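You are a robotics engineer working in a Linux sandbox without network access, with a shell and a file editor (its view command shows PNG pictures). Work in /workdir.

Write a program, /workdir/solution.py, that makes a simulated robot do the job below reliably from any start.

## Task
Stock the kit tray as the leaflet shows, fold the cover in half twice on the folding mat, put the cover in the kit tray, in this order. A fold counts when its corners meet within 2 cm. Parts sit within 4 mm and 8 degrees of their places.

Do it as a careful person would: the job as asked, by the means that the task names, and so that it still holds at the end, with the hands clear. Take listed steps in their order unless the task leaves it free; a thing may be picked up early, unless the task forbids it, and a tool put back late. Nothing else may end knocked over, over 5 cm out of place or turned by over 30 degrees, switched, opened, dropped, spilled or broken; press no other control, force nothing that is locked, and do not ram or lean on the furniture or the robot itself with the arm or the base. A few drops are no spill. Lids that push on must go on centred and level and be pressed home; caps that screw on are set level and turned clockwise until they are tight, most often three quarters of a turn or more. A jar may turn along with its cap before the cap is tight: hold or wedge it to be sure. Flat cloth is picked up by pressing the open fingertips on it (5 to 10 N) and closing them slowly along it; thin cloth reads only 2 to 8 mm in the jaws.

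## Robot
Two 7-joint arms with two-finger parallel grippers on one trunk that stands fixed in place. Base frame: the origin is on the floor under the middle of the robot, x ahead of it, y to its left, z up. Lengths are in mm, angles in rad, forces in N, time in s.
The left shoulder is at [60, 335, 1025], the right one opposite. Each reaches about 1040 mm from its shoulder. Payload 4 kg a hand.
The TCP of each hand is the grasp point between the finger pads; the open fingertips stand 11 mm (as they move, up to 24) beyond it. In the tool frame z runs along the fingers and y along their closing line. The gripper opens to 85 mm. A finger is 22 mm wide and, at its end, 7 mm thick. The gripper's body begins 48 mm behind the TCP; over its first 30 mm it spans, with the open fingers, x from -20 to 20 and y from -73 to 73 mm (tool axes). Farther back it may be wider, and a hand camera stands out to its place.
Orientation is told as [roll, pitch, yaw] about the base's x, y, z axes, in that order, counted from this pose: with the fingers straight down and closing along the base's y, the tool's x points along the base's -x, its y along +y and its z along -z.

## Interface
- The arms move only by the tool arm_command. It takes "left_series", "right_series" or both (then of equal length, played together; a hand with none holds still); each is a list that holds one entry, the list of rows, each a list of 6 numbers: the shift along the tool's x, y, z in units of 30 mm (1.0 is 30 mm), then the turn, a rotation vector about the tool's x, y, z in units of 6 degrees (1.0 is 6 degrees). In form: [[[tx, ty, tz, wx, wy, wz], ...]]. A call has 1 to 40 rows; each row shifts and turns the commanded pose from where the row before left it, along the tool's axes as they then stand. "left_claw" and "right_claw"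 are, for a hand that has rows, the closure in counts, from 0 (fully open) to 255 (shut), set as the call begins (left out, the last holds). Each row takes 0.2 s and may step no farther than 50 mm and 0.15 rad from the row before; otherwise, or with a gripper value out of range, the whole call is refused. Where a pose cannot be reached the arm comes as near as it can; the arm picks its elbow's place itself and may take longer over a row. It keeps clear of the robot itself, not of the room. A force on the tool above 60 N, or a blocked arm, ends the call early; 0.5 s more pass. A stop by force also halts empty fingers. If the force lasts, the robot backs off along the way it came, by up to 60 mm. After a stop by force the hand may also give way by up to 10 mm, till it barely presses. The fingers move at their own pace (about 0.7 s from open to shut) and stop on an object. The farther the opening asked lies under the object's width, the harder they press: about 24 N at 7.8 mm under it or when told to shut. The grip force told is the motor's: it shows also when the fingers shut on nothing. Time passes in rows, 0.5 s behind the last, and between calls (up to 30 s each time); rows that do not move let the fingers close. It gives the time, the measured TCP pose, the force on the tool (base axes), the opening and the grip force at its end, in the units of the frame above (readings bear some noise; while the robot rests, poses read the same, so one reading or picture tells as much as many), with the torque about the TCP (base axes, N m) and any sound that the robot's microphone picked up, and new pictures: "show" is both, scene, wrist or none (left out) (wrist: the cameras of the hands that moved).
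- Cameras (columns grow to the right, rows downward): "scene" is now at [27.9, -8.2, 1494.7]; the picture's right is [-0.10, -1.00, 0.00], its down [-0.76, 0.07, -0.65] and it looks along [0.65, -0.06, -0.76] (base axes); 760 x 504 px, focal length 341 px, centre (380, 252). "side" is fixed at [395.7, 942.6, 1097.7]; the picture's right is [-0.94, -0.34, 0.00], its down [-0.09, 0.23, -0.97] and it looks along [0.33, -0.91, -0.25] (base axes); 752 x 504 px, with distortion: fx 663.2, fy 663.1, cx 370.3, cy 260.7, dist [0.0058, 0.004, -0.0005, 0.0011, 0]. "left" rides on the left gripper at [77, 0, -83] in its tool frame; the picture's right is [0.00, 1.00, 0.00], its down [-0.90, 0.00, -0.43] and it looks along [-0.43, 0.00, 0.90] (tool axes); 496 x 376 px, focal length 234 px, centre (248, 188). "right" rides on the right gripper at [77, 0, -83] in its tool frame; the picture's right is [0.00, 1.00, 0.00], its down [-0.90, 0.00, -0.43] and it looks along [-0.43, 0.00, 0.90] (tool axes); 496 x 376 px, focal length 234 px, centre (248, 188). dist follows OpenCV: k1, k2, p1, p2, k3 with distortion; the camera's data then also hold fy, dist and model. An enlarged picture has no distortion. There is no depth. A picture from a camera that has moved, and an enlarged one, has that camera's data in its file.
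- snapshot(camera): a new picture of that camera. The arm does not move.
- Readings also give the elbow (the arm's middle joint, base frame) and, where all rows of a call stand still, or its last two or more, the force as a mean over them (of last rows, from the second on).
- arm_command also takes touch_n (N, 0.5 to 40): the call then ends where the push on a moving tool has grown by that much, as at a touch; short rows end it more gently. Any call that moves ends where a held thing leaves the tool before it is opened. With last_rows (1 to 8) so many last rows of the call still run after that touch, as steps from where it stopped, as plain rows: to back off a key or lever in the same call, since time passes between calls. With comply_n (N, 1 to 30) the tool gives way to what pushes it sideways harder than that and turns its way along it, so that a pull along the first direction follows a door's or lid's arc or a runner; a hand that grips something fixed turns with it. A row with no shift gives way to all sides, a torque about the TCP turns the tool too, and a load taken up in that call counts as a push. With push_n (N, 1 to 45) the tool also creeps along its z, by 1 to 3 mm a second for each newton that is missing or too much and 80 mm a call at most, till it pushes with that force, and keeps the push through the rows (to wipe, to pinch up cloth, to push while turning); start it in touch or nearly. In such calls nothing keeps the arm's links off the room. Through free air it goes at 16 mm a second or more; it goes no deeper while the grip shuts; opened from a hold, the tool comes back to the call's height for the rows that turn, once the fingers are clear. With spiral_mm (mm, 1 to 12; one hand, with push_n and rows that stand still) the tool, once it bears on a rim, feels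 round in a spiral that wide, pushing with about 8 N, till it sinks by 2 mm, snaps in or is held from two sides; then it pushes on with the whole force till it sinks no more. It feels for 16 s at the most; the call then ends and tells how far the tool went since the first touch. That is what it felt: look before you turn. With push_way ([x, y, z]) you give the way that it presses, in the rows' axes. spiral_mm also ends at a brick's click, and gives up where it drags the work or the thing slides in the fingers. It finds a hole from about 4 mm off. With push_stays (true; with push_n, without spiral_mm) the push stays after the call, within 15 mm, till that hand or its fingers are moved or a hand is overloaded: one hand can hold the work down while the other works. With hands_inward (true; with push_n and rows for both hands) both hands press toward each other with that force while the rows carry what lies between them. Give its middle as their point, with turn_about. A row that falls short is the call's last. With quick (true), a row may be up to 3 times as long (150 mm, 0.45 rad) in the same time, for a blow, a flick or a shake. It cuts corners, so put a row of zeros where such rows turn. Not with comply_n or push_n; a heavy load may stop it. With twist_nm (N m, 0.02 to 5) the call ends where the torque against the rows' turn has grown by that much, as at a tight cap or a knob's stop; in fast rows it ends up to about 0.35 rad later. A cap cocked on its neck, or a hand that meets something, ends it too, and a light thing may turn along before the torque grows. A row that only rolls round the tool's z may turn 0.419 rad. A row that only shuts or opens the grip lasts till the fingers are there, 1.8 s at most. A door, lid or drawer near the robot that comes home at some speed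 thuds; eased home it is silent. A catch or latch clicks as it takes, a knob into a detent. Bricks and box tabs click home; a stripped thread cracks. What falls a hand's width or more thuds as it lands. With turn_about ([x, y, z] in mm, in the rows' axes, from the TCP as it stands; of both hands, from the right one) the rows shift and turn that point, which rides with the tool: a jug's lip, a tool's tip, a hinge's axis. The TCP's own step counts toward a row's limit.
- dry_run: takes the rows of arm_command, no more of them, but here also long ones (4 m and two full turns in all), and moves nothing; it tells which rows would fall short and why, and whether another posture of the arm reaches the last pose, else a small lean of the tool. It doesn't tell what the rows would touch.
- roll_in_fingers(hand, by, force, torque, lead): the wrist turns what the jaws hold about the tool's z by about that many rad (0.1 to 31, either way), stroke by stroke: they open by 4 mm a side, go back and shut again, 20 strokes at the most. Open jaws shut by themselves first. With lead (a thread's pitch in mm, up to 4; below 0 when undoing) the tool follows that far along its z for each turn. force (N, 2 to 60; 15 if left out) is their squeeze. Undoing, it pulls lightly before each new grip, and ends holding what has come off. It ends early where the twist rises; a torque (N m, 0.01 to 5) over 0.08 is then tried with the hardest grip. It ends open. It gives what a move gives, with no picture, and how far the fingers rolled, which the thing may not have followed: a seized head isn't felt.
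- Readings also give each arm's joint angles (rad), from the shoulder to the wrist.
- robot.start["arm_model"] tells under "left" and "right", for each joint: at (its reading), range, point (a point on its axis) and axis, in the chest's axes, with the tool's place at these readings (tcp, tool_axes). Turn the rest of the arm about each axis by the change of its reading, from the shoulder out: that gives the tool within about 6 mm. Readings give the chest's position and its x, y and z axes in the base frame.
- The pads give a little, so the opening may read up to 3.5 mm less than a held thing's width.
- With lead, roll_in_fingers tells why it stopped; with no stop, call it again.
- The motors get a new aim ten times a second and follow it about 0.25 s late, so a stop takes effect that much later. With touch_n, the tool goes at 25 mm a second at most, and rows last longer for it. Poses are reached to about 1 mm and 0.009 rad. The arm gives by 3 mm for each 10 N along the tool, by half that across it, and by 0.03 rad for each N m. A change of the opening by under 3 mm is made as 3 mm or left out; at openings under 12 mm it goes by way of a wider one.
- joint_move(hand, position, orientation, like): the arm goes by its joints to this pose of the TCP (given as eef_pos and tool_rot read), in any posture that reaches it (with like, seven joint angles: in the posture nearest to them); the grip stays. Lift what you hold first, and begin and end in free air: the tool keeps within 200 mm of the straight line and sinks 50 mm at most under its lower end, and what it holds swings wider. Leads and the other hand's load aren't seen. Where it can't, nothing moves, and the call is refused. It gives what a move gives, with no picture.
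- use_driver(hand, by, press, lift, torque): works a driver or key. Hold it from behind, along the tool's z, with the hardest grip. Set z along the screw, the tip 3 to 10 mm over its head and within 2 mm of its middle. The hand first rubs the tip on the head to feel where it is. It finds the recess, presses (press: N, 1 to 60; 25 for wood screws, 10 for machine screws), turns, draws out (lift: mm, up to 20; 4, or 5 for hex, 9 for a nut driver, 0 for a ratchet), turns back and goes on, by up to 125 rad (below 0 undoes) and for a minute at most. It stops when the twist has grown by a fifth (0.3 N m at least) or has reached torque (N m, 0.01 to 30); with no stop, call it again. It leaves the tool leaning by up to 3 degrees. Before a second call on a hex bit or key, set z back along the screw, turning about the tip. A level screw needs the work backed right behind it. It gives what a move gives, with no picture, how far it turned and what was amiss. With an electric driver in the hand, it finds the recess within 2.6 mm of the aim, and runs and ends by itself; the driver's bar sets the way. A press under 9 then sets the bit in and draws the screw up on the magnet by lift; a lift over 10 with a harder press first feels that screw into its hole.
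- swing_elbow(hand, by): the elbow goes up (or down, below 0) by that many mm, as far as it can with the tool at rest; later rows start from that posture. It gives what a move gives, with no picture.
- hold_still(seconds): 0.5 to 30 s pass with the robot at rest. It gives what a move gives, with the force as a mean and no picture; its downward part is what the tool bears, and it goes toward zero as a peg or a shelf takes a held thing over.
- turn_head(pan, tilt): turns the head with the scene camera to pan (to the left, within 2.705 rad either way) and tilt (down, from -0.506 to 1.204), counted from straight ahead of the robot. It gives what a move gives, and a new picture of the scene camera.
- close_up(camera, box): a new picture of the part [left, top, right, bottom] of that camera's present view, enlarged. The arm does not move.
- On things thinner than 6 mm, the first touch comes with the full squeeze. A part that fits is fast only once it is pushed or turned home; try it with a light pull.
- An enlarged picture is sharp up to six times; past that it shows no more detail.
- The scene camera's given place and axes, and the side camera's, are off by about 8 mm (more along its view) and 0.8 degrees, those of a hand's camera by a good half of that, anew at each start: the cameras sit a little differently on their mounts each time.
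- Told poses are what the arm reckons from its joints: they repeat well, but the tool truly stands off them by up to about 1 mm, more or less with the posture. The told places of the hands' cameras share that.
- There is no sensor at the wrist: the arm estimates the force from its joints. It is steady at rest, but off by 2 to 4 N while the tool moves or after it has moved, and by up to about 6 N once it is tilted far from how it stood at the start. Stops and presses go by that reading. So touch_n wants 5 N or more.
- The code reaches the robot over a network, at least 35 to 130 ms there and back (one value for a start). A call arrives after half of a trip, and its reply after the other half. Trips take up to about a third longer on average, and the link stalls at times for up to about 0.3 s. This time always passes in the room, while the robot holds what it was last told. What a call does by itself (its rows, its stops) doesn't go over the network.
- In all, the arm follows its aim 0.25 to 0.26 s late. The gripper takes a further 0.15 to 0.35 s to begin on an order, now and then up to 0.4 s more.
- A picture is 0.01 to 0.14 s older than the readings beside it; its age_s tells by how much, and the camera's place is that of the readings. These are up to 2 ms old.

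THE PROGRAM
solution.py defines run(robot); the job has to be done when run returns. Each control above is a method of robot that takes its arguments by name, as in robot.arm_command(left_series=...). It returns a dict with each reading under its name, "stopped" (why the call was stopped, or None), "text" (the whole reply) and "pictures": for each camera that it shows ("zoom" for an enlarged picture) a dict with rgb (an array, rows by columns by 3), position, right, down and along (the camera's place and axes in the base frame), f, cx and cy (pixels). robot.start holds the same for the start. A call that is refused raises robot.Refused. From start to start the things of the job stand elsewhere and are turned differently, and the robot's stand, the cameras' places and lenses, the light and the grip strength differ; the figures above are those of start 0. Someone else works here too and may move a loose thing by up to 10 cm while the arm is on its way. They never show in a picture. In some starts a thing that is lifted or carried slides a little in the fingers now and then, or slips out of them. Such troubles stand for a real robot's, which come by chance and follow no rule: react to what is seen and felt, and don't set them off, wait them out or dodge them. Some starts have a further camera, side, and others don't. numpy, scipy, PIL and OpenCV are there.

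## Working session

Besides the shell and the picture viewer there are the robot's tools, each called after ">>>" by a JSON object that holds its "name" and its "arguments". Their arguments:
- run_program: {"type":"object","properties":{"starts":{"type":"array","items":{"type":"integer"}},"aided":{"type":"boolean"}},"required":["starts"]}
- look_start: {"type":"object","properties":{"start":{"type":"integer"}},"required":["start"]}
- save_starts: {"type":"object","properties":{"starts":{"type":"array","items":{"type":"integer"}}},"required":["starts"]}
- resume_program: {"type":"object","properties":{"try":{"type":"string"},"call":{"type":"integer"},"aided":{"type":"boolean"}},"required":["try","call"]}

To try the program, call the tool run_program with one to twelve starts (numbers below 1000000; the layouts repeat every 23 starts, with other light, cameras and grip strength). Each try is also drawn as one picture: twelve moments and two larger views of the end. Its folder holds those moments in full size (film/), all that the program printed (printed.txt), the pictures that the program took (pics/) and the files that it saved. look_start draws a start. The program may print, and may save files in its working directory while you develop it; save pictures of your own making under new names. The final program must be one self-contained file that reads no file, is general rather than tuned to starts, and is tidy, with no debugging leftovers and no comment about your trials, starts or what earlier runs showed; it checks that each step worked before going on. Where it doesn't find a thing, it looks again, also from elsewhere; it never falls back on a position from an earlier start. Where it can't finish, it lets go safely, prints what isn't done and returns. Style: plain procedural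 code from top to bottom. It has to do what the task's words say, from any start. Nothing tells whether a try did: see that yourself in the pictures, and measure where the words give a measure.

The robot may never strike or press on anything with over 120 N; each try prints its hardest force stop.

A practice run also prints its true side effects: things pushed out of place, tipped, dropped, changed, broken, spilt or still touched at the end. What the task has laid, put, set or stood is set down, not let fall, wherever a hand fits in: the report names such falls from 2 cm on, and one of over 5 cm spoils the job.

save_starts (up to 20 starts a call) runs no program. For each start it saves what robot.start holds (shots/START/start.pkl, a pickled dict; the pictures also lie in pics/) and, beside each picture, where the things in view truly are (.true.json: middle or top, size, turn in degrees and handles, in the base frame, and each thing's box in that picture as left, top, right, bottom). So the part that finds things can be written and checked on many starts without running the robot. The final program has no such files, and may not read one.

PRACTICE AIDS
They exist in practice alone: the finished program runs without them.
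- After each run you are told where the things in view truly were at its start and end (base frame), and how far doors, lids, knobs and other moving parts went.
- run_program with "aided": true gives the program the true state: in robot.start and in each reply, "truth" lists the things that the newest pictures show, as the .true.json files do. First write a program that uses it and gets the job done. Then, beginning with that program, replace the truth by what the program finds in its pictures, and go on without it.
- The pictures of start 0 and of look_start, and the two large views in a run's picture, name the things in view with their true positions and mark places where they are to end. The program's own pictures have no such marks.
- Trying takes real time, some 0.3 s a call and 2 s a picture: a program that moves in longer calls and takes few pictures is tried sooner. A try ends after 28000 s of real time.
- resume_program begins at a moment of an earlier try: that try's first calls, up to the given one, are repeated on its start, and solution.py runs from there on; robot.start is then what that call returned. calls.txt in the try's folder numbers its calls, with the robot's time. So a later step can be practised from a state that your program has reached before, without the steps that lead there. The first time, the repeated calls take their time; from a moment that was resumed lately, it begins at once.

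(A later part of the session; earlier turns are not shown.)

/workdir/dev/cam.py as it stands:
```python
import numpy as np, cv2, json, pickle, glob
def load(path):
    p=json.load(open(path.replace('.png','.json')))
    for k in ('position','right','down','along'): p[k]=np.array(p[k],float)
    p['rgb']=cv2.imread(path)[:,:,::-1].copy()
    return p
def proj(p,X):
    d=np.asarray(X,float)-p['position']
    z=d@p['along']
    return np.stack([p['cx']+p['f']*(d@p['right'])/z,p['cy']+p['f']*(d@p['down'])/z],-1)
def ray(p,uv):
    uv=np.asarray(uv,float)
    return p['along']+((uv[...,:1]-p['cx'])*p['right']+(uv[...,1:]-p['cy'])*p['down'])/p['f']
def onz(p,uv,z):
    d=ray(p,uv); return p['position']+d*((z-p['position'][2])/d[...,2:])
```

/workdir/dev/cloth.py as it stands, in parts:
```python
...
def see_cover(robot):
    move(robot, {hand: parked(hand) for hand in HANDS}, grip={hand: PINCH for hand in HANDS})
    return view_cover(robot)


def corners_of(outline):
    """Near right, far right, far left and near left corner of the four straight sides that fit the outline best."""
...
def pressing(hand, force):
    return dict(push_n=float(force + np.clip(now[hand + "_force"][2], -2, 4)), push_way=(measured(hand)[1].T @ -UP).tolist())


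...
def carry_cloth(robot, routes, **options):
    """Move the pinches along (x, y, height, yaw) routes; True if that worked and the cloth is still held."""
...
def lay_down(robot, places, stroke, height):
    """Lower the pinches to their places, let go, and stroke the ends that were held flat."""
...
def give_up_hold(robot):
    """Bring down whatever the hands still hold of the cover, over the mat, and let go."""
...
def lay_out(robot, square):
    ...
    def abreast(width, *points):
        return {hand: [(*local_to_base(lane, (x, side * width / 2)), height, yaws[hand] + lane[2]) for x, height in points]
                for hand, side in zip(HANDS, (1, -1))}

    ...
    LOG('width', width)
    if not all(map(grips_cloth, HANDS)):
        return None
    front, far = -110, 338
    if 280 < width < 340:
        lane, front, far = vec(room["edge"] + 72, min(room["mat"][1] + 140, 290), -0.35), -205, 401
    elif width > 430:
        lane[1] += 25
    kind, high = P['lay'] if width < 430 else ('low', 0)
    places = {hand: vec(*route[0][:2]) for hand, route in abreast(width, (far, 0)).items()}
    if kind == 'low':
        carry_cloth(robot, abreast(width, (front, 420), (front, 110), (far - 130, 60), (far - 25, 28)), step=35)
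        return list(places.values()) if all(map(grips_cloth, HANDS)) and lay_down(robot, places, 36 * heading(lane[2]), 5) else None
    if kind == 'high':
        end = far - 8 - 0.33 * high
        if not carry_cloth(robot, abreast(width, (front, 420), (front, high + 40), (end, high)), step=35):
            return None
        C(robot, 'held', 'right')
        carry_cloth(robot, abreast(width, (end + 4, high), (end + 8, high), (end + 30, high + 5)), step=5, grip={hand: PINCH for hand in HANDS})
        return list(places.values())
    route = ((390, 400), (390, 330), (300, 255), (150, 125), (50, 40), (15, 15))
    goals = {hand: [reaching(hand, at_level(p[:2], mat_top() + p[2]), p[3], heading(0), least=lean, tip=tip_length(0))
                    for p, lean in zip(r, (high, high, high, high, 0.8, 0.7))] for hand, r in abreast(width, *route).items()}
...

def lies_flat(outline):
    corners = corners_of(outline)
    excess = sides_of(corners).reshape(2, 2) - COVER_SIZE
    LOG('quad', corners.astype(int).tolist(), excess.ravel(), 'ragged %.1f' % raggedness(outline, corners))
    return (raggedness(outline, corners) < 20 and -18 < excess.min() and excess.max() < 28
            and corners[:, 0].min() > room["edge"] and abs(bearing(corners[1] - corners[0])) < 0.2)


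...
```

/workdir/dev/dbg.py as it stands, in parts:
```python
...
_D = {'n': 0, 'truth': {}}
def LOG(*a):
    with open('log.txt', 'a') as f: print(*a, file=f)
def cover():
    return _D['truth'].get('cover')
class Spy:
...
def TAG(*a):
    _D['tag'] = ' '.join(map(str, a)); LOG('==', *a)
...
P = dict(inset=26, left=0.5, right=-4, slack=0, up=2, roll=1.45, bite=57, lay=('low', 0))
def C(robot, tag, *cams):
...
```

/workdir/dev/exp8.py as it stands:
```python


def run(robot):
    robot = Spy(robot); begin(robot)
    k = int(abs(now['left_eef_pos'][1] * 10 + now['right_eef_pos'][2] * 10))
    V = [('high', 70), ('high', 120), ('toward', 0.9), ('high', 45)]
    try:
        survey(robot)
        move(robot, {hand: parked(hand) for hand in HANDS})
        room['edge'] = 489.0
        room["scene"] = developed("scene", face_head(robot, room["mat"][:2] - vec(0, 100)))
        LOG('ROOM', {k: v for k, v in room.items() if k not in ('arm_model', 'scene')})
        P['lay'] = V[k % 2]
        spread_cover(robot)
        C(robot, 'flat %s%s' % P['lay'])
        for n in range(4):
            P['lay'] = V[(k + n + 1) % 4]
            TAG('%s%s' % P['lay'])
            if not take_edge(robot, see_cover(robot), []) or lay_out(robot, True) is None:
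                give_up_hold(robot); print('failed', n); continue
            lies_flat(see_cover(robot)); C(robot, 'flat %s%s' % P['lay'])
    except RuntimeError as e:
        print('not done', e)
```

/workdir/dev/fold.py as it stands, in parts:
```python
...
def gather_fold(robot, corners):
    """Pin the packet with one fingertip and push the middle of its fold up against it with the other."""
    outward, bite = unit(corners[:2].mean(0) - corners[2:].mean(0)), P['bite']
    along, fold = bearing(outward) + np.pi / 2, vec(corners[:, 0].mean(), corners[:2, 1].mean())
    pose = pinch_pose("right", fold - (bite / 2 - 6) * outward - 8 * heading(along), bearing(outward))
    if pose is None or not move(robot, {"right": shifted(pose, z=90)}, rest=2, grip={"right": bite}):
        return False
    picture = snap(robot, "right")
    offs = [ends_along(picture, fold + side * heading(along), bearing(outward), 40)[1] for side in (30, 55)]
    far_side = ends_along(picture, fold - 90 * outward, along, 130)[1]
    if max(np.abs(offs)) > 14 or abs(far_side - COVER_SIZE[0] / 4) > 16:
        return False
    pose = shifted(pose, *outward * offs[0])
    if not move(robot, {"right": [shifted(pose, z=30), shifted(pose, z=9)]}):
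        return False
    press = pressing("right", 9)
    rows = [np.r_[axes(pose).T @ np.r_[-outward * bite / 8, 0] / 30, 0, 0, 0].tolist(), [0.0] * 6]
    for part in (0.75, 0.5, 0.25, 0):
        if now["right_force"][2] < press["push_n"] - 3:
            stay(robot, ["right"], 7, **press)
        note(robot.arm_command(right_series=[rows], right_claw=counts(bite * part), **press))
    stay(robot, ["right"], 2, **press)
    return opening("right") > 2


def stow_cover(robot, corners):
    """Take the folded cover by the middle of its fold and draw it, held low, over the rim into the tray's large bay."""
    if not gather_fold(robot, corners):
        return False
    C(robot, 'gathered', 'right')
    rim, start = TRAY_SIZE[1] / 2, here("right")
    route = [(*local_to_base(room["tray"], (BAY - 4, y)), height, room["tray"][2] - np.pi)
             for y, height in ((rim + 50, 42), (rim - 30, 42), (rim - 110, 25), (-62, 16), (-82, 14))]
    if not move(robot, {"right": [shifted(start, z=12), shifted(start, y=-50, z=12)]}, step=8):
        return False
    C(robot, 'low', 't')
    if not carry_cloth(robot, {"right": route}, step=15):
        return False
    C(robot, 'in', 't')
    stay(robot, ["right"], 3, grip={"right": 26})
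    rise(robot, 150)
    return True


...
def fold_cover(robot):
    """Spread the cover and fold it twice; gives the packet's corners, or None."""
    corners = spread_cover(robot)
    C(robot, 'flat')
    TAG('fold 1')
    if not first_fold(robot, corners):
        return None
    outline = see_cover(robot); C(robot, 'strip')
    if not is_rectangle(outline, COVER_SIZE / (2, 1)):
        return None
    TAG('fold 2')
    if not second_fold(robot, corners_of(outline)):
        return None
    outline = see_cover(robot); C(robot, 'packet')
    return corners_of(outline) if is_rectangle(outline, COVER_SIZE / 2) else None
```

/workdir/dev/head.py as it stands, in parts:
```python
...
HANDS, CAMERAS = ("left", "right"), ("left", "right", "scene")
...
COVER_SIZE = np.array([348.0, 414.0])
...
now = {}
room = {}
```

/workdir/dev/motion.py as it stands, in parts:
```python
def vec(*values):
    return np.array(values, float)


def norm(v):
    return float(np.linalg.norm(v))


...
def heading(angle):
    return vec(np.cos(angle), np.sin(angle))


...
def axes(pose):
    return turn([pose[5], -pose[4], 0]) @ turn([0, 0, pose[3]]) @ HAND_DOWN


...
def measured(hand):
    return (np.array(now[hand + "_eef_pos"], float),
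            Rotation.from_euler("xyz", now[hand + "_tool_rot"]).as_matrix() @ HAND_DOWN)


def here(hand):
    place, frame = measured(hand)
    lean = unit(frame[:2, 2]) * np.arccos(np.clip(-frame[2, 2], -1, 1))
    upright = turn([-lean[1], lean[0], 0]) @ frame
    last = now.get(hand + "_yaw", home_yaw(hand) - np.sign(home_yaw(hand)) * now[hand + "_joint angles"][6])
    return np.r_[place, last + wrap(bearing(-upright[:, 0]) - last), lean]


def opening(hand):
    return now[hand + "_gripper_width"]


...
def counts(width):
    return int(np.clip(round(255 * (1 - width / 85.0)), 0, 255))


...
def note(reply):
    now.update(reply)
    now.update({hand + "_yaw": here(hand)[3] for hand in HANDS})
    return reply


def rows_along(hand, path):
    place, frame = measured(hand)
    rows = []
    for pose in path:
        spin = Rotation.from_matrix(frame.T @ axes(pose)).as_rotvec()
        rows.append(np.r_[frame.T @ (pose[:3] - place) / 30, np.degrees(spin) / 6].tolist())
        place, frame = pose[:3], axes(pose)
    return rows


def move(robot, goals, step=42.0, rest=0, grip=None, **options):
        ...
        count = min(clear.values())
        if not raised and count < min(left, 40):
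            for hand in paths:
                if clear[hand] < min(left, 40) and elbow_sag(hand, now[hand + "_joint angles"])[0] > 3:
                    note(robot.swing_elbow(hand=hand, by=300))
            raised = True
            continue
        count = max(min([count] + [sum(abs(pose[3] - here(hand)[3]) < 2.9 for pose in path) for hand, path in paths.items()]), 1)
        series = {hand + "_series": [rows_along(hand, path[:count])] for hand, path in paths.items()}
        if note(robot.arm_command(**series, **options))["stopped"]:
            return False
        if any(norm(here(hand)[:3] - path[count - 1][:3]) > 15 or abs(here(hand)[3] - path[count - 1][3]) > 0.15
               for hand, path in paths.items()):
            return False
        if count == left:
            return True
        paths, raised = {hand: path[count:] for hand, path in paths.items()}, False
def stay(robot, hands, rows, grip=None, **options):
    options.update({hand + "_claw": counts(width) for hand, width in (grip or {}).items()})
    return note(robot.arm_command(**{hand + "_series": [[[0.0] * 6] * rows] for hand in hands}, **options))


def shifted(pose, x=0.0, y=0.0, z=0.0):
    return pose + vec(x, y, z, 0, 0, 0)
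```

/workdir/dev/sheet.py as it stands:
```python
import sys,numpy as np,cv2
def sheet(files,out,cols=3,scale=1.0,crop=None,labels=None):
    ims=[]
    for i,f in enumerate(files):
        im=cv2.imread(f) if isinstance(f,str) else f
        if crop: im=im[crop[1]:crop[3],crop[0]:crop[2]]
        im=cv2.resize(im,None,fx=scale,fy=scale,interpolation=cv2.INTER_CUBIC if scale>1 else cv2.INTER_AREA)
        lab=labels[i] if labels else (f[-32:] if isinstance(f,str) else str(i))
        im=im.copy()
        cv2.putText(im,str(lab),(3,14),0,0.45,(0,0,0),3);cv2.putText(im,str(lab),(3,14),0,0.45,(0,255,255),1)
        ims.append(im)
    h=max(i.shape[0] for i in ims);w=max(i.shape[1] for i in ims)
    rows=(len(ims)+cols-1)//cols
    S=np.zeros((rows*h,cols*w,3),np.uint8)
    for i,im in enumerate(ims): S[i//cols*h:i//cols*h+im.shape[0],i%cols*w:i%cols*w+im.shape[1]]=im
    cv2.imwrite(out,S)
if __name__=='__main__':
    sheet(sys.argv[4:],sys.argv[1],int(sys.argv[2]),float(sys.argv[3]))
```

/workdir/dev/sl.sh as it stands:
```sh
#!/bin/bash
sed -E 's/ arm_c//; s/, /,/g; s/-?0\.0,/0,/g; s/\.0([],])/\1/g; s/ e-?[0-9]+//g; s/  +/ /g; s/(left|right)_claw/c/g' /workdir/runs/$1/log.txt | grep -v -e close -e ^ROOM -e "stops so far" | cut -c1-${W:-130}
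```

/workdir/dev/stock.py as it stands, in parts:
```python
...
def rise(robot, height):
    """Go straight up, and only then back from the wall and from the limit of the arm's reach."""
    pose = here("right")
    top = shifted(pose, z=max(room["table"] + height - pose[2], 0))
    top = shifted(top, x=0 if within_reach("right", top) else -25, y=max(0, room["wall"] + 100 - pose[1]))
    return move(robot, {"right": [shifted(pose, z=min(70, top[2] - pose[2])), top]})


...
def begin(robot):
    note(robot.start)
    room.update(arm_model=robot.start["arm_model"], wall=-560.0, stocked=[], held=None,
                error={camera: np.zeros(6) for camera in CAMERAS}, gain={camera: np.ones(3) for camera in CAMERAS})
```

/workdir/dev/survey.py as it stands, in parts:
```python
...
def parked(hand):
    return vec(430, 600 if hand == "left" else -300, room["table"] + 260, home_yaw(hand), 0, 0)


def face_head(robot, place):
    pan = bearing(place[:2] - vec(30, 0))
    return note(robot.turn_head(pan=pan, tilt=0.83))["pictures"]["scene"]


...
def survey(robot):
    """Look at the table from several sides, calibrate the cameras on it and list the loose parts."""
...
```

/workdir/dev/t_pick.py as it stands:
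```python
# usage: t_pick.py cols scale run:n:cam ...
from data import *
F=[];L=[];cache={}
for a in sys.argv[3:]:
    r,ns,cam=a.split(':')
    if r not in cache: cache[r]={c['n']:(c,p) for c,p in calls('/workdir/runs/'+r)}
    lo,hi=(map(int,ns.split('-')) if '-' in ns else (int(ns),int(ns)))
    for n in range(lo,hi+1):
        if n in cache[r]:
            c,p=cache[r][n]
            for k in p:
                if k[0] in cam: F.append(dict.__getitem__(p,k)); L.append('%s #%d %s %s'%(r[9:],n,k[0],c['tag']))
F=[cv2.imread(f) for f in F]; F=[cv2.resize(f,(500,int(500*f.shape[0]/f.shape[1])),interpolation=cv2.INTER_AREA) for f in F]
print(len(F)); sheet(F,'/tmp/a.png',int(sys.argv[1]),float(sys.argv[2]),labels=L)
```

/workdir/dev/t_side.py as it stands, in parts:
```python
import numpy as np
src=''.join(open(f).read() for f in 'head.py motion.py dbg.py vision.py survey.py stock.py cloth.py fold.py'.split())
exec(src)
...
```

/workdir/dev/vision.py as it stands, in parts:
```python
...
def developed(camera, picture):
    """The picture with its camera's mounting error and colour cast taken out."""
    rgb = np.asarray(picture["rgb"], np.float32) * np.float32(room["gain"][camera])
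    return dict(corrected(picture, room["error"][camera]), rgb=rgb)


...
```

>>> {"name": "run_program", "arguments": {"starts": [39,43,32,27,28,34], "aided": true}}

```text
start 39: the program ran to its end; ended at 273 s after 144 calls; force stops 0; side effects: none; picture: runs/037_start39/film.png
truly, at the start (base frame, mm): thread spool middle [566.0, -448.0, 773.0], turned 49.0 degrees; webbing coil middle [543.0, -212.0, 752.0], turned -106.0 degrees; piping reel middle [752.0, -212.0, 752.0], turned 132.0 degrees; webbing coil middle [565.0, -528.0, 752.0], turned 67.0 degrees; piping reel middle [558.0, -320.0, 752.0], turned 136.0 degrees; tack box middle [570.0, -678.0, 762.0], turned -79.0 degrees; cover middle [656.0, 75.0, 763.0], its own corners [[756.0, 109.0, 744.0], [692.0, -17.0, 743.0], [668.0, 51.0, 795.0], [538.0, 203.0, 743.0]], 29% lying open; kit tray top [818.0, -448.0, 744.0], turned -90.0 degrees; kit tray middle [778.0, -448.0, 765.0], turned -90.0 degrees
truly, at the end (base frame, mm): thread spool middle [566.0, -448.0, 773.0], turned 49.0 degrees; webbing coil middle [543.0, -212.0, 752.0], turned -106.0 degrees; piping reel middle [752.0, -212.0, 752.0], turned 132.0 degrees; webbing coil middle [565.0, -528.0, 752.0], turned 67.0 degrees; piping reel middle [558.0, -320.0, 752.0], turned 136.0 degrees; tack box middle [570.0, -678.0, 762.0], turned -79.0 degrees; cover middle [664.0, 13.0, 759.0], its own corners [[682.0, 73.0, 745.0], [685.0, 14.0, 743.0], [606.0, -87.0, 746.0], [648.0, 144.0, 748.0]], 23% lying open; folding mat top [718.0, 92.0, 742.0], turned -90.0 degrees; kit tray top [818.0, -448.0, 744.0], turned -90.0 degrees
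failed 3

start 43: the program ran to its end; ended at 391 s after 182 calls; force stops 0; side effects: none; picture: runs/037_start43/film.png
truly, at the start (base frame, mm): thread spool middle [569.0, -408.0, 773.0], turned -30.0 degrees; webbing coil middle [547.0, -51.0, 752.0], turned -69.0 degrees; piping reel middle [668.0, -39.0, 752.0], turned 165.0 degrees; webbing coil middle [703.0, -496.0, 752.0], turned -110.0 degrees; piping reel middle [531.0, -322.0, 752.0], turned 84.0 degrees; tack box middle [530.0, -502.0, 762.0], turned -10.0 degrees; cover middle [678.0, 377.0, 765.0], its own corners [[758.0, 426.0, 743.0], [731.0, 289.0, 743.0], [718.0, 347.0, 799.0], [596.0, 438.0, 743.0]], 24% lying open; folding mat top [718.0, 292.0, 742.0], turned -90.0 degrees; kit tray top [818.0, -248.0, 744.0], turned -90.0 degrees; kit tray middle [778.0, -248.0, 765.0], turned -90.0 degrees
truly, at the end (base frame, mm): thread spool middle [569.0, -408.0, 773.0], turned -30.0 degrees; webbing coil middle [547.0, -51.0, 752.0], turned -69.0 degrees; piping reel middle [668.0, -39.0, 752.0], turned 165.0 degrees; webbing coil middle [703.0, -496.0, 752.0], turned -110.0 degrees; piping reel middle [531.0, -322.0, 752.0], turned 84.0 degrees; tack box middle [530.0, -502.0, 762.0], turned -10.0 degrees; cover middle [783.0, 226.0, 747.0], its own corners [[569.0, 188.0, 743.0], [819.0, 485.0, 746.0], [684.0, 264.0, 744.0], [823.0, -6.0, 757.0]], 61% lying open; folding mat top [718.0, 292.0, 742.0], turned -90.0 degrees; kit tray top [818.0, -248.0, 744.0], turned -90.0 degrees; kit tray middle [778.0, -248.0, 765.0], turned -90.0 degrees; leaflet middle [1052.0, -300.0, 873.0], turned -89.0 degrees
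not done the cover could not be spread out

start 32: the program ran to its end; ended at 380 s after 183 calls; force stops 0; side effects: none; picture: runs/037_start32/film.png
truly, at the start (base frame, mm): thread spool middle [617.0, -517.0, 773.0], turned -146.0 degrees; webbing coil middle [641.0, -26.0, 752.0], turned 90.0 degrees; piping reel middle [550.0, -13.0, 752.0], turned -76.0 degrees; webbing coil middle [538.0, -298.0, 752.0], turned 94.0 degrees; piping reel middle [573.0, -184.0, 752.0], turned -177.0 degrees; tack box middle [629.0, -442.0, 762.0], turned -70.0 degrees; cover middle [704.0, 271.0, 765.0], its own corners [[793.0, 312.0, 743.0], [772.0, 178.0, 743.0], [733.0, 254.0, 792.0], [623.0, 354.0, 743.0]], 23% lying open; kit tray top [818.0, -248.0, 744.0], turned -90.0 degrees; kit tray middle [778.0, -248.0, 765.0], turned -90.0 degrees
truly, at the end (base frame, mm): thread spool middle [617.0, -517.0, 773.0], turned -146.0 degrees; webbing coil middle [641.0, -26.0, 752.0], turned 90.0 degrees; piping reel middle [558.0, -14.0, 765.0], turned -21.0 degrees; webbing coil middle [538.0, -298.0, 752.0], turned 94.0 degrees; piping reel middle [573.0, -184.0, 752.0], turned -177.0 degrees; tack box middle [629.0, -442.0, 762.0], turned -70.0 degrees; cover middle [694.0, 208.0, 744.0], its own corners [[521.0, 6.0, 741.0], [537.0, 412.0, 754.0], [809.0, 409.0, 746.0], [788.0, 10.0, 754.0]], 87% lying open; folding mat top [718.0, 292.0, 742.0], turned -90.0 degrees; kit tray top [818.0, -248.0, 744.0], turned -90.0 degrees; kit tray middle [778.0, -248.0, 765.0], turned -90.0 degrees; leaflet middle [1066.0, -254.0, 873.0], turned -93.0 degrees
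not done the cover could not be spread out

start 27: the program ran to its end; ended at 331 s after 165 calls; force stops 0; side effects: none; picture: runs/037_start27/film.png
truly, at the start (base frame, mm): thread spool middle [567.0, -376.0, 773.0], turned -73.0 degrees; webbing coil middle [543.0, -77.0, 753.0], turned -52.0 degrees; piping reel middle [667.0, -143.0, 752.0], turned -61.0 degrees; webbing coil middle [544.0, -477.0, 752.0], turned 25.0 degrees; piping reel middle [557.0, -186.0, 752.0], turned -105.0 degrees; tack box middle [597.0, -603.0, 762.0], turned -168.0 degrees; cover middle [674.0, 211.0, 766.0], its own corners [[754.0, 263.0, 743.0], [749.0, 127.0, 743.0], [750.0, 202.0, 787.0], [582.0, 270.0, 743.0]], 24% lying open; kit tray top [818.0, -348.0, 744.0], turned -90.0 degrees; kit tray middle [778.0, -348.0, 765.0], turned -90.0 degrees
truly, at the end (base frame, mm): thread spool middle [567.0, -376.0, 773.0], turned -73.0 degrees; webbing coil middle [543.0, -77.0, 753.0], turned -52.0 degrees; piping reel middle [667.0, -143.0, 752.0], turned -61.0 degrees; webbing coil middle [544.0, -477.0, 752.0], turned 25.0 degrees; piping reel middle [557.0, -186.0, 752.0], turned -105.0 degrees; tack box middle [597.0, -603.0, 762.0], turned -168.0 degrees; cover middle [662.0, 133.0, 760.0], its own corners [[658.0, 241.0, 752.0], [722.0, 60.0, 758.0], [633.0, 172.0, 743.0], [716.0, 150.0, 754.0]], 17% lying open; kit tray top [818.0, -348.0, 744.0], turned -90.0 degrees; kit tray middle [778.0, -348.0, 765.0], turned -90.0 degrees
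failed 1
failed 2
failed 3

start 28: the program ran to its end; ended at 491 s after 252 calls; force stops 0; side effects: none; picture: runs/037_start28/film.png
truly, at the start (base frame, mm): thread spool middle [564.0, -357.0, 773.0], turned -162.0 degrees; webbing coil middle [645.0, -83.0, 753.0], turned 154.0 degrees; piping reel middle [569.0, -175.0, 752.0], turned -106.0 degrees; webbing coil middle [586.0, -555.0, 752.0], turned 106.0 degrees; piping reel middle [550.0, -273.0, 752.0], turned -70.0 degrees; tack box middle [535.0, -439.0, 762.0], turned 150.0 degrees; cover middle [679.0, 269.0, 765.0], its own corners [[768.0, 279.0, 743.0], [693.0, 167.0, 743.0], [706.0, 221.0, 779.0], [645.0, 421.0, 743.0]], 24% lying open; folding mat top [718.0, 192.0, 742.0], turned -90.0 degrees; kit tray top [818.0, -348.0, 744.0], turned -90.0 degrees; kit tray middle [778.0, -348.0, 765.0], turned -90.0 degrees
truly, at the end (base frame, mm): thread spool middle [564.0, -357.0, 773.0], turned -162.0 degrees; webbing coil middle [645.0, -83.0, 753.0], turned 154.0 degrees; piping reel middle [569.0, -175.0, 752.0], turned -106.0 degrees; webbing coil middle [586.0, -555.0, 752.0], turned 106.0 degrees; piping reel middle [550.0, -273.0, 752.0], turned -70.0 degrees; tack box middle [535.0, -439.0, 762.0], turned 150.0 degrees; cover middle [671.0, 127.0, 757.0], its own corners [[605.0, 149.0, 743.0], [661.0, 117.0, 750.0], [743.0, 18.0, 758.0], [655.0, 224.0, 765.0]], 22% lying open; folding mat top [718.0, 192.0, 742.0], turned -90.0 degrees; kit tray top [818.0, -348.0, 744.0], turned -90.0 degrees; kit tray middle [778.0, -348.0, 765.0], turned -90.0 degrees
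failed 3

start 34: the program ran to its end; ended at 401 s after 193 calls; force stops 0; side effects: none; picture: runs/037_start34/film.png
truly, at the start (base frame, mm): thread spool middle [510.0, -126.0, 773.0], turned -164.0 degrees; webbing coil middle [669.0, -123.0, 752.0], turned 0.0 degrees; piping reel middle [588.0, -147.0, 752.0], turned -96.0 degrees; webbing coil middle [564.0, -449.0, 752.0], turned 155.0 degrees; piping reel middle [559.0, -267.0, 752.0], turned -110.0 degrees; tack box middle [578.0, -564.0, 762.0], turned -10.0 degrees; cover middle [675.0, 274.0, 764.0], its own corners [[758.0, 306.0, 743.0], [704.0, 183.0, 743.0], [708.0, 241.0, 784.0], [574.0, 354.0, 743.0]], 23% lying open; folding mat top [718.0, 192.0, 742.0], turned -90.0 degrees; kit tray top [818.0, -348.0, 744.0], turned -90.0 degrees; kit tray middle [778.0, -348.0, 765.0], turned -90.0 degrees
truly, at the end (base frame, mm): thread spool middle [510.0, -126.0, 773.0], turned -164.0 degrees; webbing coil middle [669.0, -123.0, 752.0], turned 0.0 degrees; piping reel middle [588.0, -147.0, 752.0], turned -96.0 degrees; webbing coil middle [564.0, -449.0, 752.0], turned 155.0 degrees; piping reel middle [559.0, -267.0, 752.0], turned -110.0 degrees; tack box middle [578.0, -564.0, 762.0], turned -10.0 degrees; cover middle [690.0, 168.0, 763.0], its own corners [[639.0, 220.0, 788.0], [632.0, 143.0, 761.0], [655.0, 93.0, 748.0], [725.0, 135.0, 760.0]], 17% lying open; folding mat top [718.0, 192.0, 742.0], turned -90.0 degrees; kit tray top [818.0, -348.0, 744.0], turned -90.0 degrees
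not done the cover could not be spread out
```

```bash
cd /workdir; cat > dev/sp.sh <<'E'
for d in /workdir/runs/$1_*; do r=$(basename $d); echo; echo "--- $r"; W=250 /workdir/dev/sl.sh $r | sed -n '/== spread 0/,$p' | grep -E "^(quad|width|no reach|edge.*None| !|C (${2:-flat}))" | grep -v 'changed by as much' | sed -E 's/array//g; s/\.[0-9]+( ?[],])/\1/g; s/width ([0-9]+).*/w\1/; s/^quad .*ragged ([0-9]+).*/r\1/; s/#([0-9]+) [0-9.]+ [0-9.]+/#\1/' | cut -c1-130 | awk '/^C/{print; next}{printf "%s ", $0}'; done; echo
E
chmod +x dev/sp.sh; dev/sp.sh 037
```

```text
--- 037_start27
r38 w482 r24 w342 r56 w513 r35 w367 r16 w360 r7 C flat high70 #110 [[870,357,748],[862,-50,743],[508,-47,743],[525,361,756]] [345,354,407,408,531,542]
w382 r11 C flat high120 #129 [[528,374,749],[530,-40,752],[794,-40,745],[797,354,755]] [264,269,394,414,475,492]
w378 no reach 
--- 037_start28
r71 w486 r72 w383 r16 w377 r9 w380 r11 w376 r16 w380 r9 w521 r18 w383 r9 C flat high70 #175 [[514,380,743],[517,-28,753],[856,-24,758],[861,370,747]] [339,347,394,408,526,529]
w372 r11 C flat high45 #194 [[844,361,757],[849,-39,752],[511,-50,743],[509,359,750]] [335,338,400,409,523,529]
w378 r9 C flat high70 #213 [[509,365,743],[522,-42,754],[853,-42,759],[848,364,760]] [331,339,406,407,520,533]
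w373 r18 C flat high120 #232 [[845,375,759],[877,-22,747],[535,-58,743],[526,358,743]] [319,343,398,416,517,532]
w380 no reach 
--- 037_start32
r51 w396 r47 w389 r15 r14 w353 r11 w371 r9 w373 r11 w371 r10 w515 r25 w373 
--- 037_start34
r51 w496 r22 w509 r41 w363 r11 w373 r13 w381 r34 w387 r11  ! stopped in row 16 (left hand): the held thing left the tool; the commanded pose is now the measured one w520 r55 w373 r30 edge left [893.22 377] None  ! left hand out of reach,approached as far as the arm can: row 10 (row 10: the arm would meet the other arm; short by 13.0 mm and  ! right hand out of reach,approached as far as the arm can: row 1 (row 1: the arm would meet the other arm; short by 11.0 mm and  
--- 037_start39
r42 w493 r35 w359 r13 C flat high70 #67 [[508,256,747],[521,-155,743],[872,-133,743],[849,259,759]] [341,351,393,411,528,532]
w372 r8 C flat high45 #86 [[859,267,743],[844,-129,758],[506,-147,743],[506,263,752]] [338,353,396,410,517,544]
w375 r7 C flat high70 #105 [[511,261,751],[523,-147,743],[870,-141,757],[849,270,758]] [338,347,408,411,529,539]
w378 r10 C flat high120 #124 [[758,236,751],[800,-136,744],[530,-158,743],[531,259,745]] [228,270,374,417,455,477]
w383 no reach 
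--- 037_start43
r52 w501 r12 w398 r30 w372 r13 w380 r23 w379 r26 w378 r16 w514 r30 w365 r43 w473 
```

```bash
cd /workdir; grep -E '^C held' runs/037_start28/log.txt | cut -c1-20 | tr '\n' ' '; cd dev; python t_pick.py 4 0.8 037_start28:172-232:rz; cat data.py
```

```text
C held #56 2.5 2.5 [ C held #72 2.5 2.5 [ C held #88 2.5 2.5 [ C held #104 2.5 2.5  C held #120 2.1 2.5  C held #171 2.1 1.5  C held #190 2.5 2.5  C held #209 8.0 2.5  C held #228 2.5 2.5  17
import json,glob,sys,cv2,numpy as np
sys.path.insert(0,'/workdir/dev')
from cam import load
from sheet import sheet
np.set_printoptions(precision=2,suppress=True,linewidth=200)
def calls(run):
    """list of (call dict, {cam: picture})"""
    out=[]; files=sorted(glob.glob(run+'/pics/*.png')); nums=sorted({f.split('/')[-1][:3] for f in files})
    C=[json.loads(l) for l in open(run+'/calls.jsonl')]
    if len(nums)==len(C)+1: C=[{'n':0,'tag':'start','truth':None}]+C
    assert len(nums)==len(C),(len(nums),len(C))
    class L(dict):
        def __getitem__(s,k): return load(dict.__getitem__(s,k))
    return [(c,L({f.split('_')[-1][:-4]:f for f in files if f.split('/')[-1][:3]==n})) for c,n in zip(C,nums)]
def env(*files):
    g={}
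    for f in files: exec(compile(open('/workdir/dev/'+f).read(),f,'exec'),g)
    return g
M={0:192,1:142,6:192,9:292,11:192,14:192,22:242,2:192,3:192,4:192,5:192,7:242,8:242,10:292,12:242,13:192,15:192,16:92,17:242,18:192,19:192,20:292,21:292}
```

View /tmp/a.png

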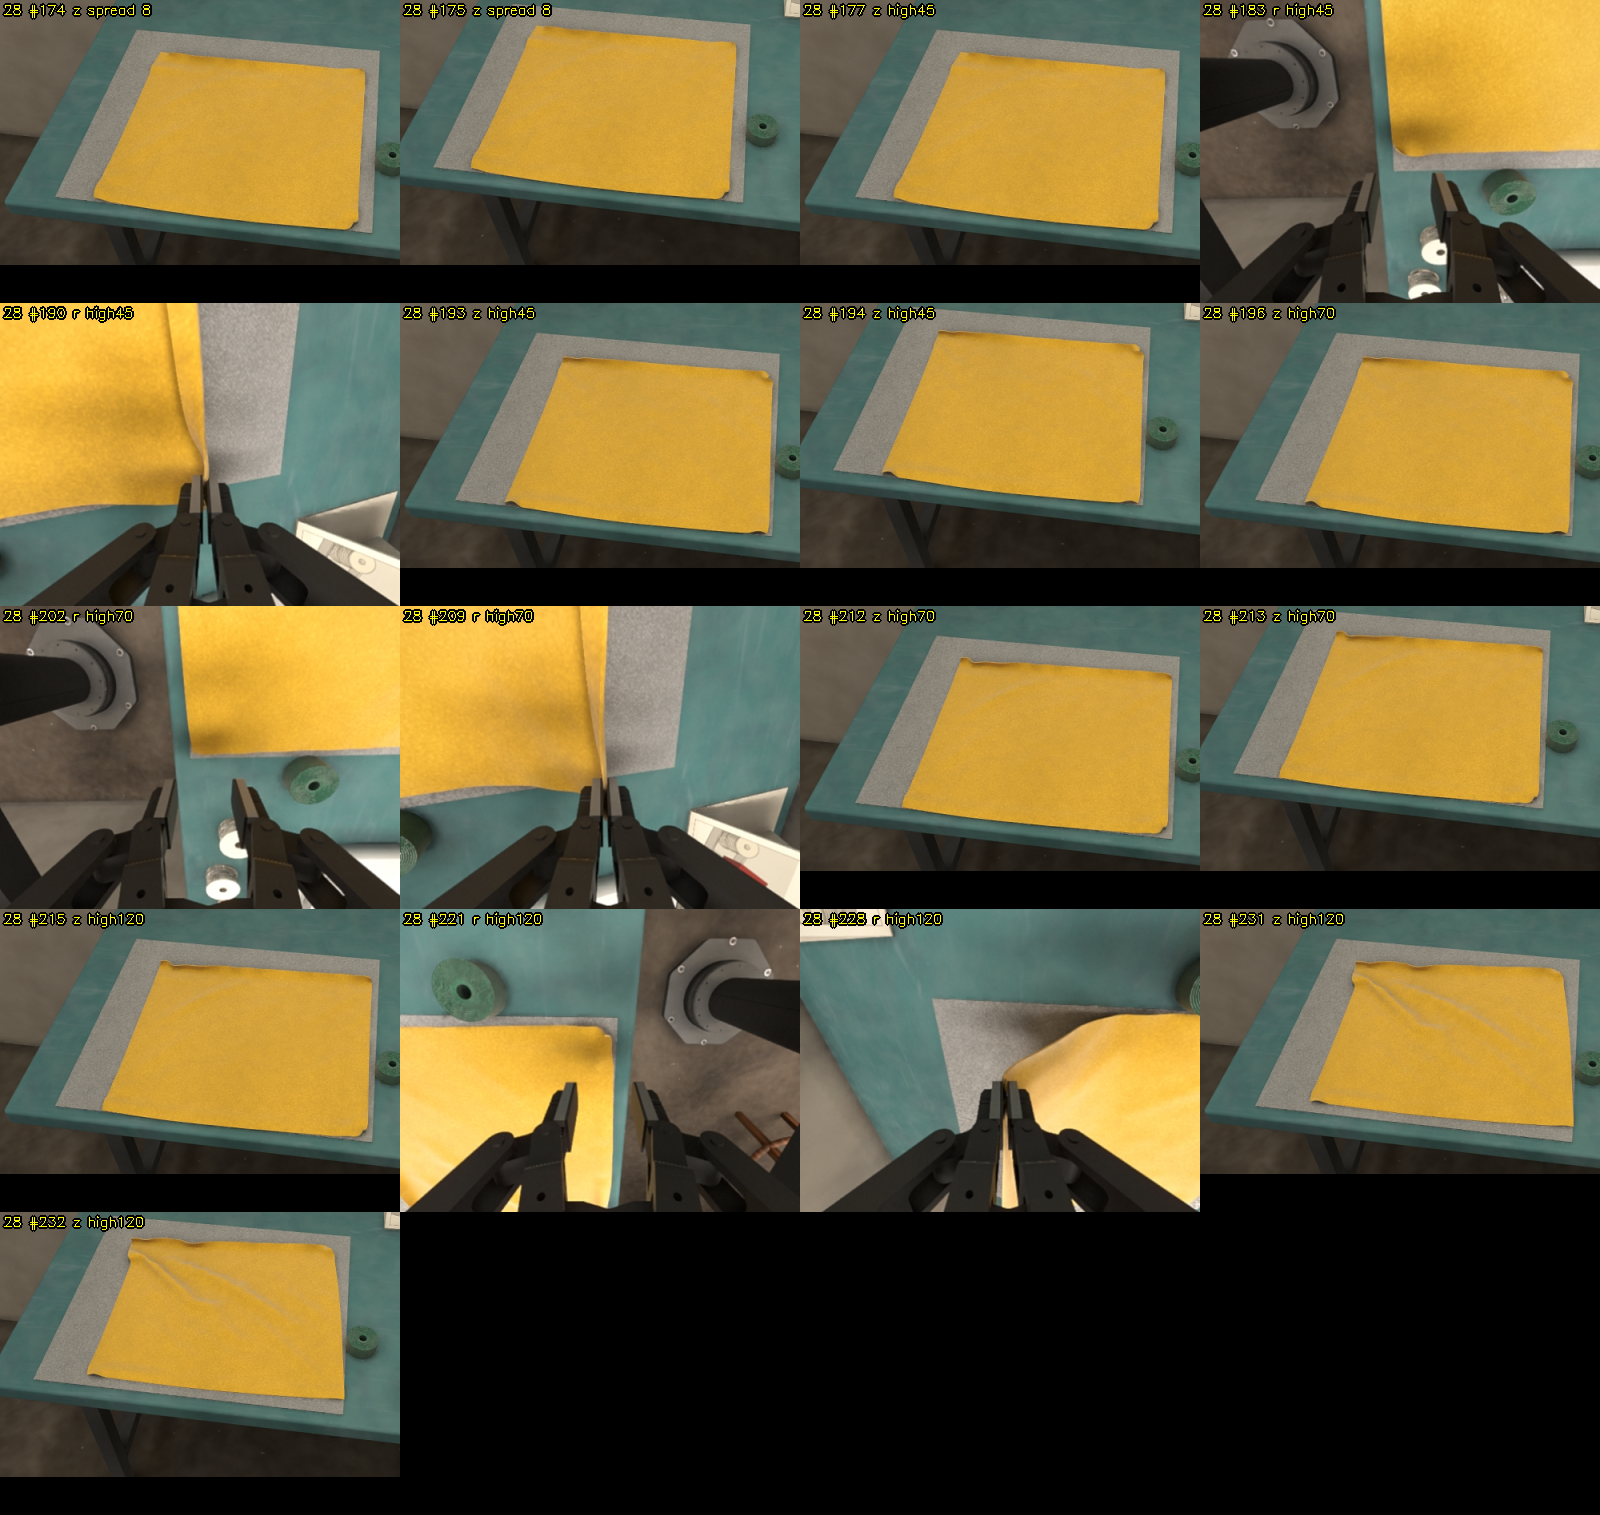

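```bash
cd /workdir
grep -hE '^C (end|gathered)' runs/036_start{29,30,47,34}/log.txt | cut -c1-18 | tr '\n' ' '; cd dev; python t_pick.py 4 0.8 036_start29:322-333:rz 036_start47:269-280:rz 036_start30:327-336:rz
```

```text
C gathered #322 36 C end #333 36.0 85 C gathered #327 36 C end #336 36.4 85 C gathered #269 36 C end #280 36.0 84 C gathered #285 36 C end #294 36.0 85 12
```

View /tmp/a.png

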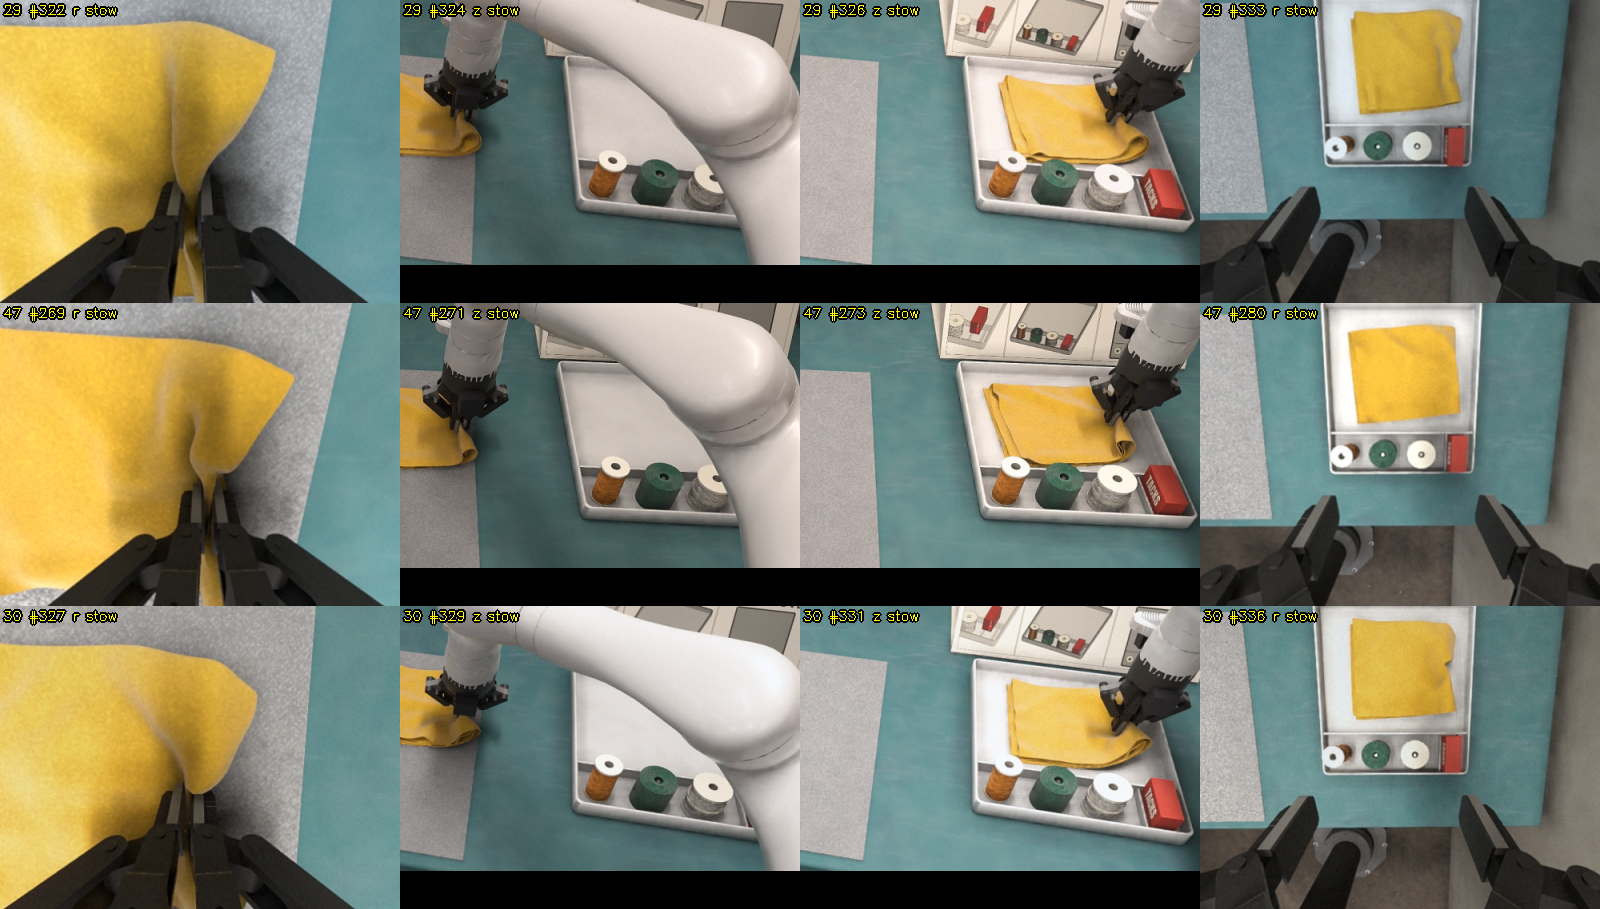

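```bash
cd /workdir/dev; python - <<'E'
def sub(f,a,b):
    s=open(f).read(); assert s.count(a)>=1,(f,a); open(f,'w').write(s.replace(a,b)) 
c='cloth.py'
s=open(c).read()
i=s.index("    kind, high = P['lay']"); j=s.index('def lies_flat')
s=s[:i]+'''    places = {hand: vec(*route[0][:2]) for hand, route in abreast(width, (far, 0)).items()}
    carry_cloth(robot, abreast(width, (front, 420), (front, 110), (far - 130, 60), (far - 25, 28)), step=35)
    return list(places.values()) if all(map(grips_cloth, HANDS)) and lay_down(robot, places, 36 * heading(lane[2]), 5) else None


'''+s[j:]
open(c,'w').write(s)
m='motion.py'
sub(m,'''def rows_along(hand, path):
    place, frame = measured(hand)
    rows = []
''','''def rows_along(start, path):
    place, frame, rows = start[:3], axes(start), []
''')
sub(m,'rows_along(hand, path[:count])','rows_along(here(hand), path[:count])')
f='fold.py'
s=open(f).read()
i=s.index("    pose = shifted(pose, *outward * offs[0])"); j=s.index('def stow_cover')
s=s[:i]+'''    pin = shifted(pose, *outward * (offs[0] - bite / 2))

    def astride(jaws, back):
        tilt = P['stack'] / (max(jaws, 14) + 7)
        return shifted(pin, *outward * (jaws / 2 + 24 * tilt - back)) - np.r_[0, 0, 0, 0, tilt * outward]

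    last = astride(bite, 0)
    if not move(robot, {"right": [shifted(last, z=30), shifted(last, z=9)]}):
        return False
    press = pressing("right", P['force'])
    for jaws in bite * vec(0.75, 0.5, 0.25, 0):
        if now["right_force"][2] < press["push_n"] - 3:
            stay(robot, ["right"], 7, **press)
        pose = astride(jaws, P['back'])
        note(robot.arm_command(right_series=[rows_along(last, [pose, pose])], right_claw=counts(jaws), **press))
        last = pose
    stay(robot, ["right"], 2, **press)
    return opening("right") > 2


'''+s[j:]
s=s.replace("if max(np.abs(offs)) > 14 or abs(far_side - COVER_SIZE[0] / 4) > 16:","if max(np.abs(offs)) > P.get('tol', 14) or abs(far_side - COVER_SIZE[0] / 4) > P.get('tol', 14) + 2:")
s=s.replace("    TAG('fold 2')\n","    TAG('fold 2'); MARK()\n")
open(f,'w').write(s)
open('dbg.py','a').write('''
def MARK():
    if cover():
        o = np.array(cover()['own_corners']); _D['top'] = o[:, 1] > o[:, 1].mean()
def DELTA(tag):
    if cover():
        o = np.array(cover()['own_corners']); t = _D['top']
        LOG('C delta', tag, 'w%.1f' % opening('right'), 'd%.0f' % (o[t, 1].mean() - o[~t, 1].mean()), 'gap %.0f' % np.linalg.norm(o[:, None] - o, axis=-1).max())
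''')
E
cat > exp9.py <<'E'


def run(robot):
    robot = Spy(robot); begin(robot)
    k = int(abs(now['left_eef_pos'][1] * 10 + now['right_eef_pos'][2] * 10))
    V = [(58, 3.5, 0, 9), (44, 3.5, 0, 9), (58, 3.5, 7, 9), (52, 2.5, 0, 16)]
    try:
        survey(robot)
        move(robot, {hand: parked(hand) for hand in HANDS})
        room['edge'] = 489.0
        room["scene"] = developed("scene", face_head(robot, room["mat"][:2] - vec(0, 100)))
        LOG('ROOM', {k: v for k, v in room.items() if k not in ('arm_model', 'scene')})
        packet = fold_cover(robot)
        if packet is None:
            print('fold failed'); give_up_hold(robot); return
        P['tol'] = 30
        for n in range(3):
            P['bite'], P['stack'], P['back'], P['force'] = v = V[(k + n) % 4]
            TAG('stow', v); DELTA(str(v))
            if not gather_fold(robot, packet):
                print('gather failed'); return
            C(robot, 'gathered', 'right'); DELTA('gathered')
            start = here('right')
            move(robot, {"right": [shifted(start, z=12), shifted(start, y=-30, z=14), shifted(start, y=-50, z=40), shifted(start, y=-60, z=40), shifted(start, y=-85, z=12)]}, step=10)
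            C(robot, 'low', 'right'); DELTA('dragged')
            stay(robot, ["right"], 3, grip={"right": 26}); rise(robot, 150)
            packet = corners_of(see_cover(robot))
        DELTA('end')
    except RuntimeError as e:
        print('not done', e)
E
cd ..; dev/mk.sh dev/head.py dev/motion.py dev/dbg.py dev/vision.py dev/survey.py dev/stock.py dev/cloth.py dev/fold.py dev/exp9.py
```

```text
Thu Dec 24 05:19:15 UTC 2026
```

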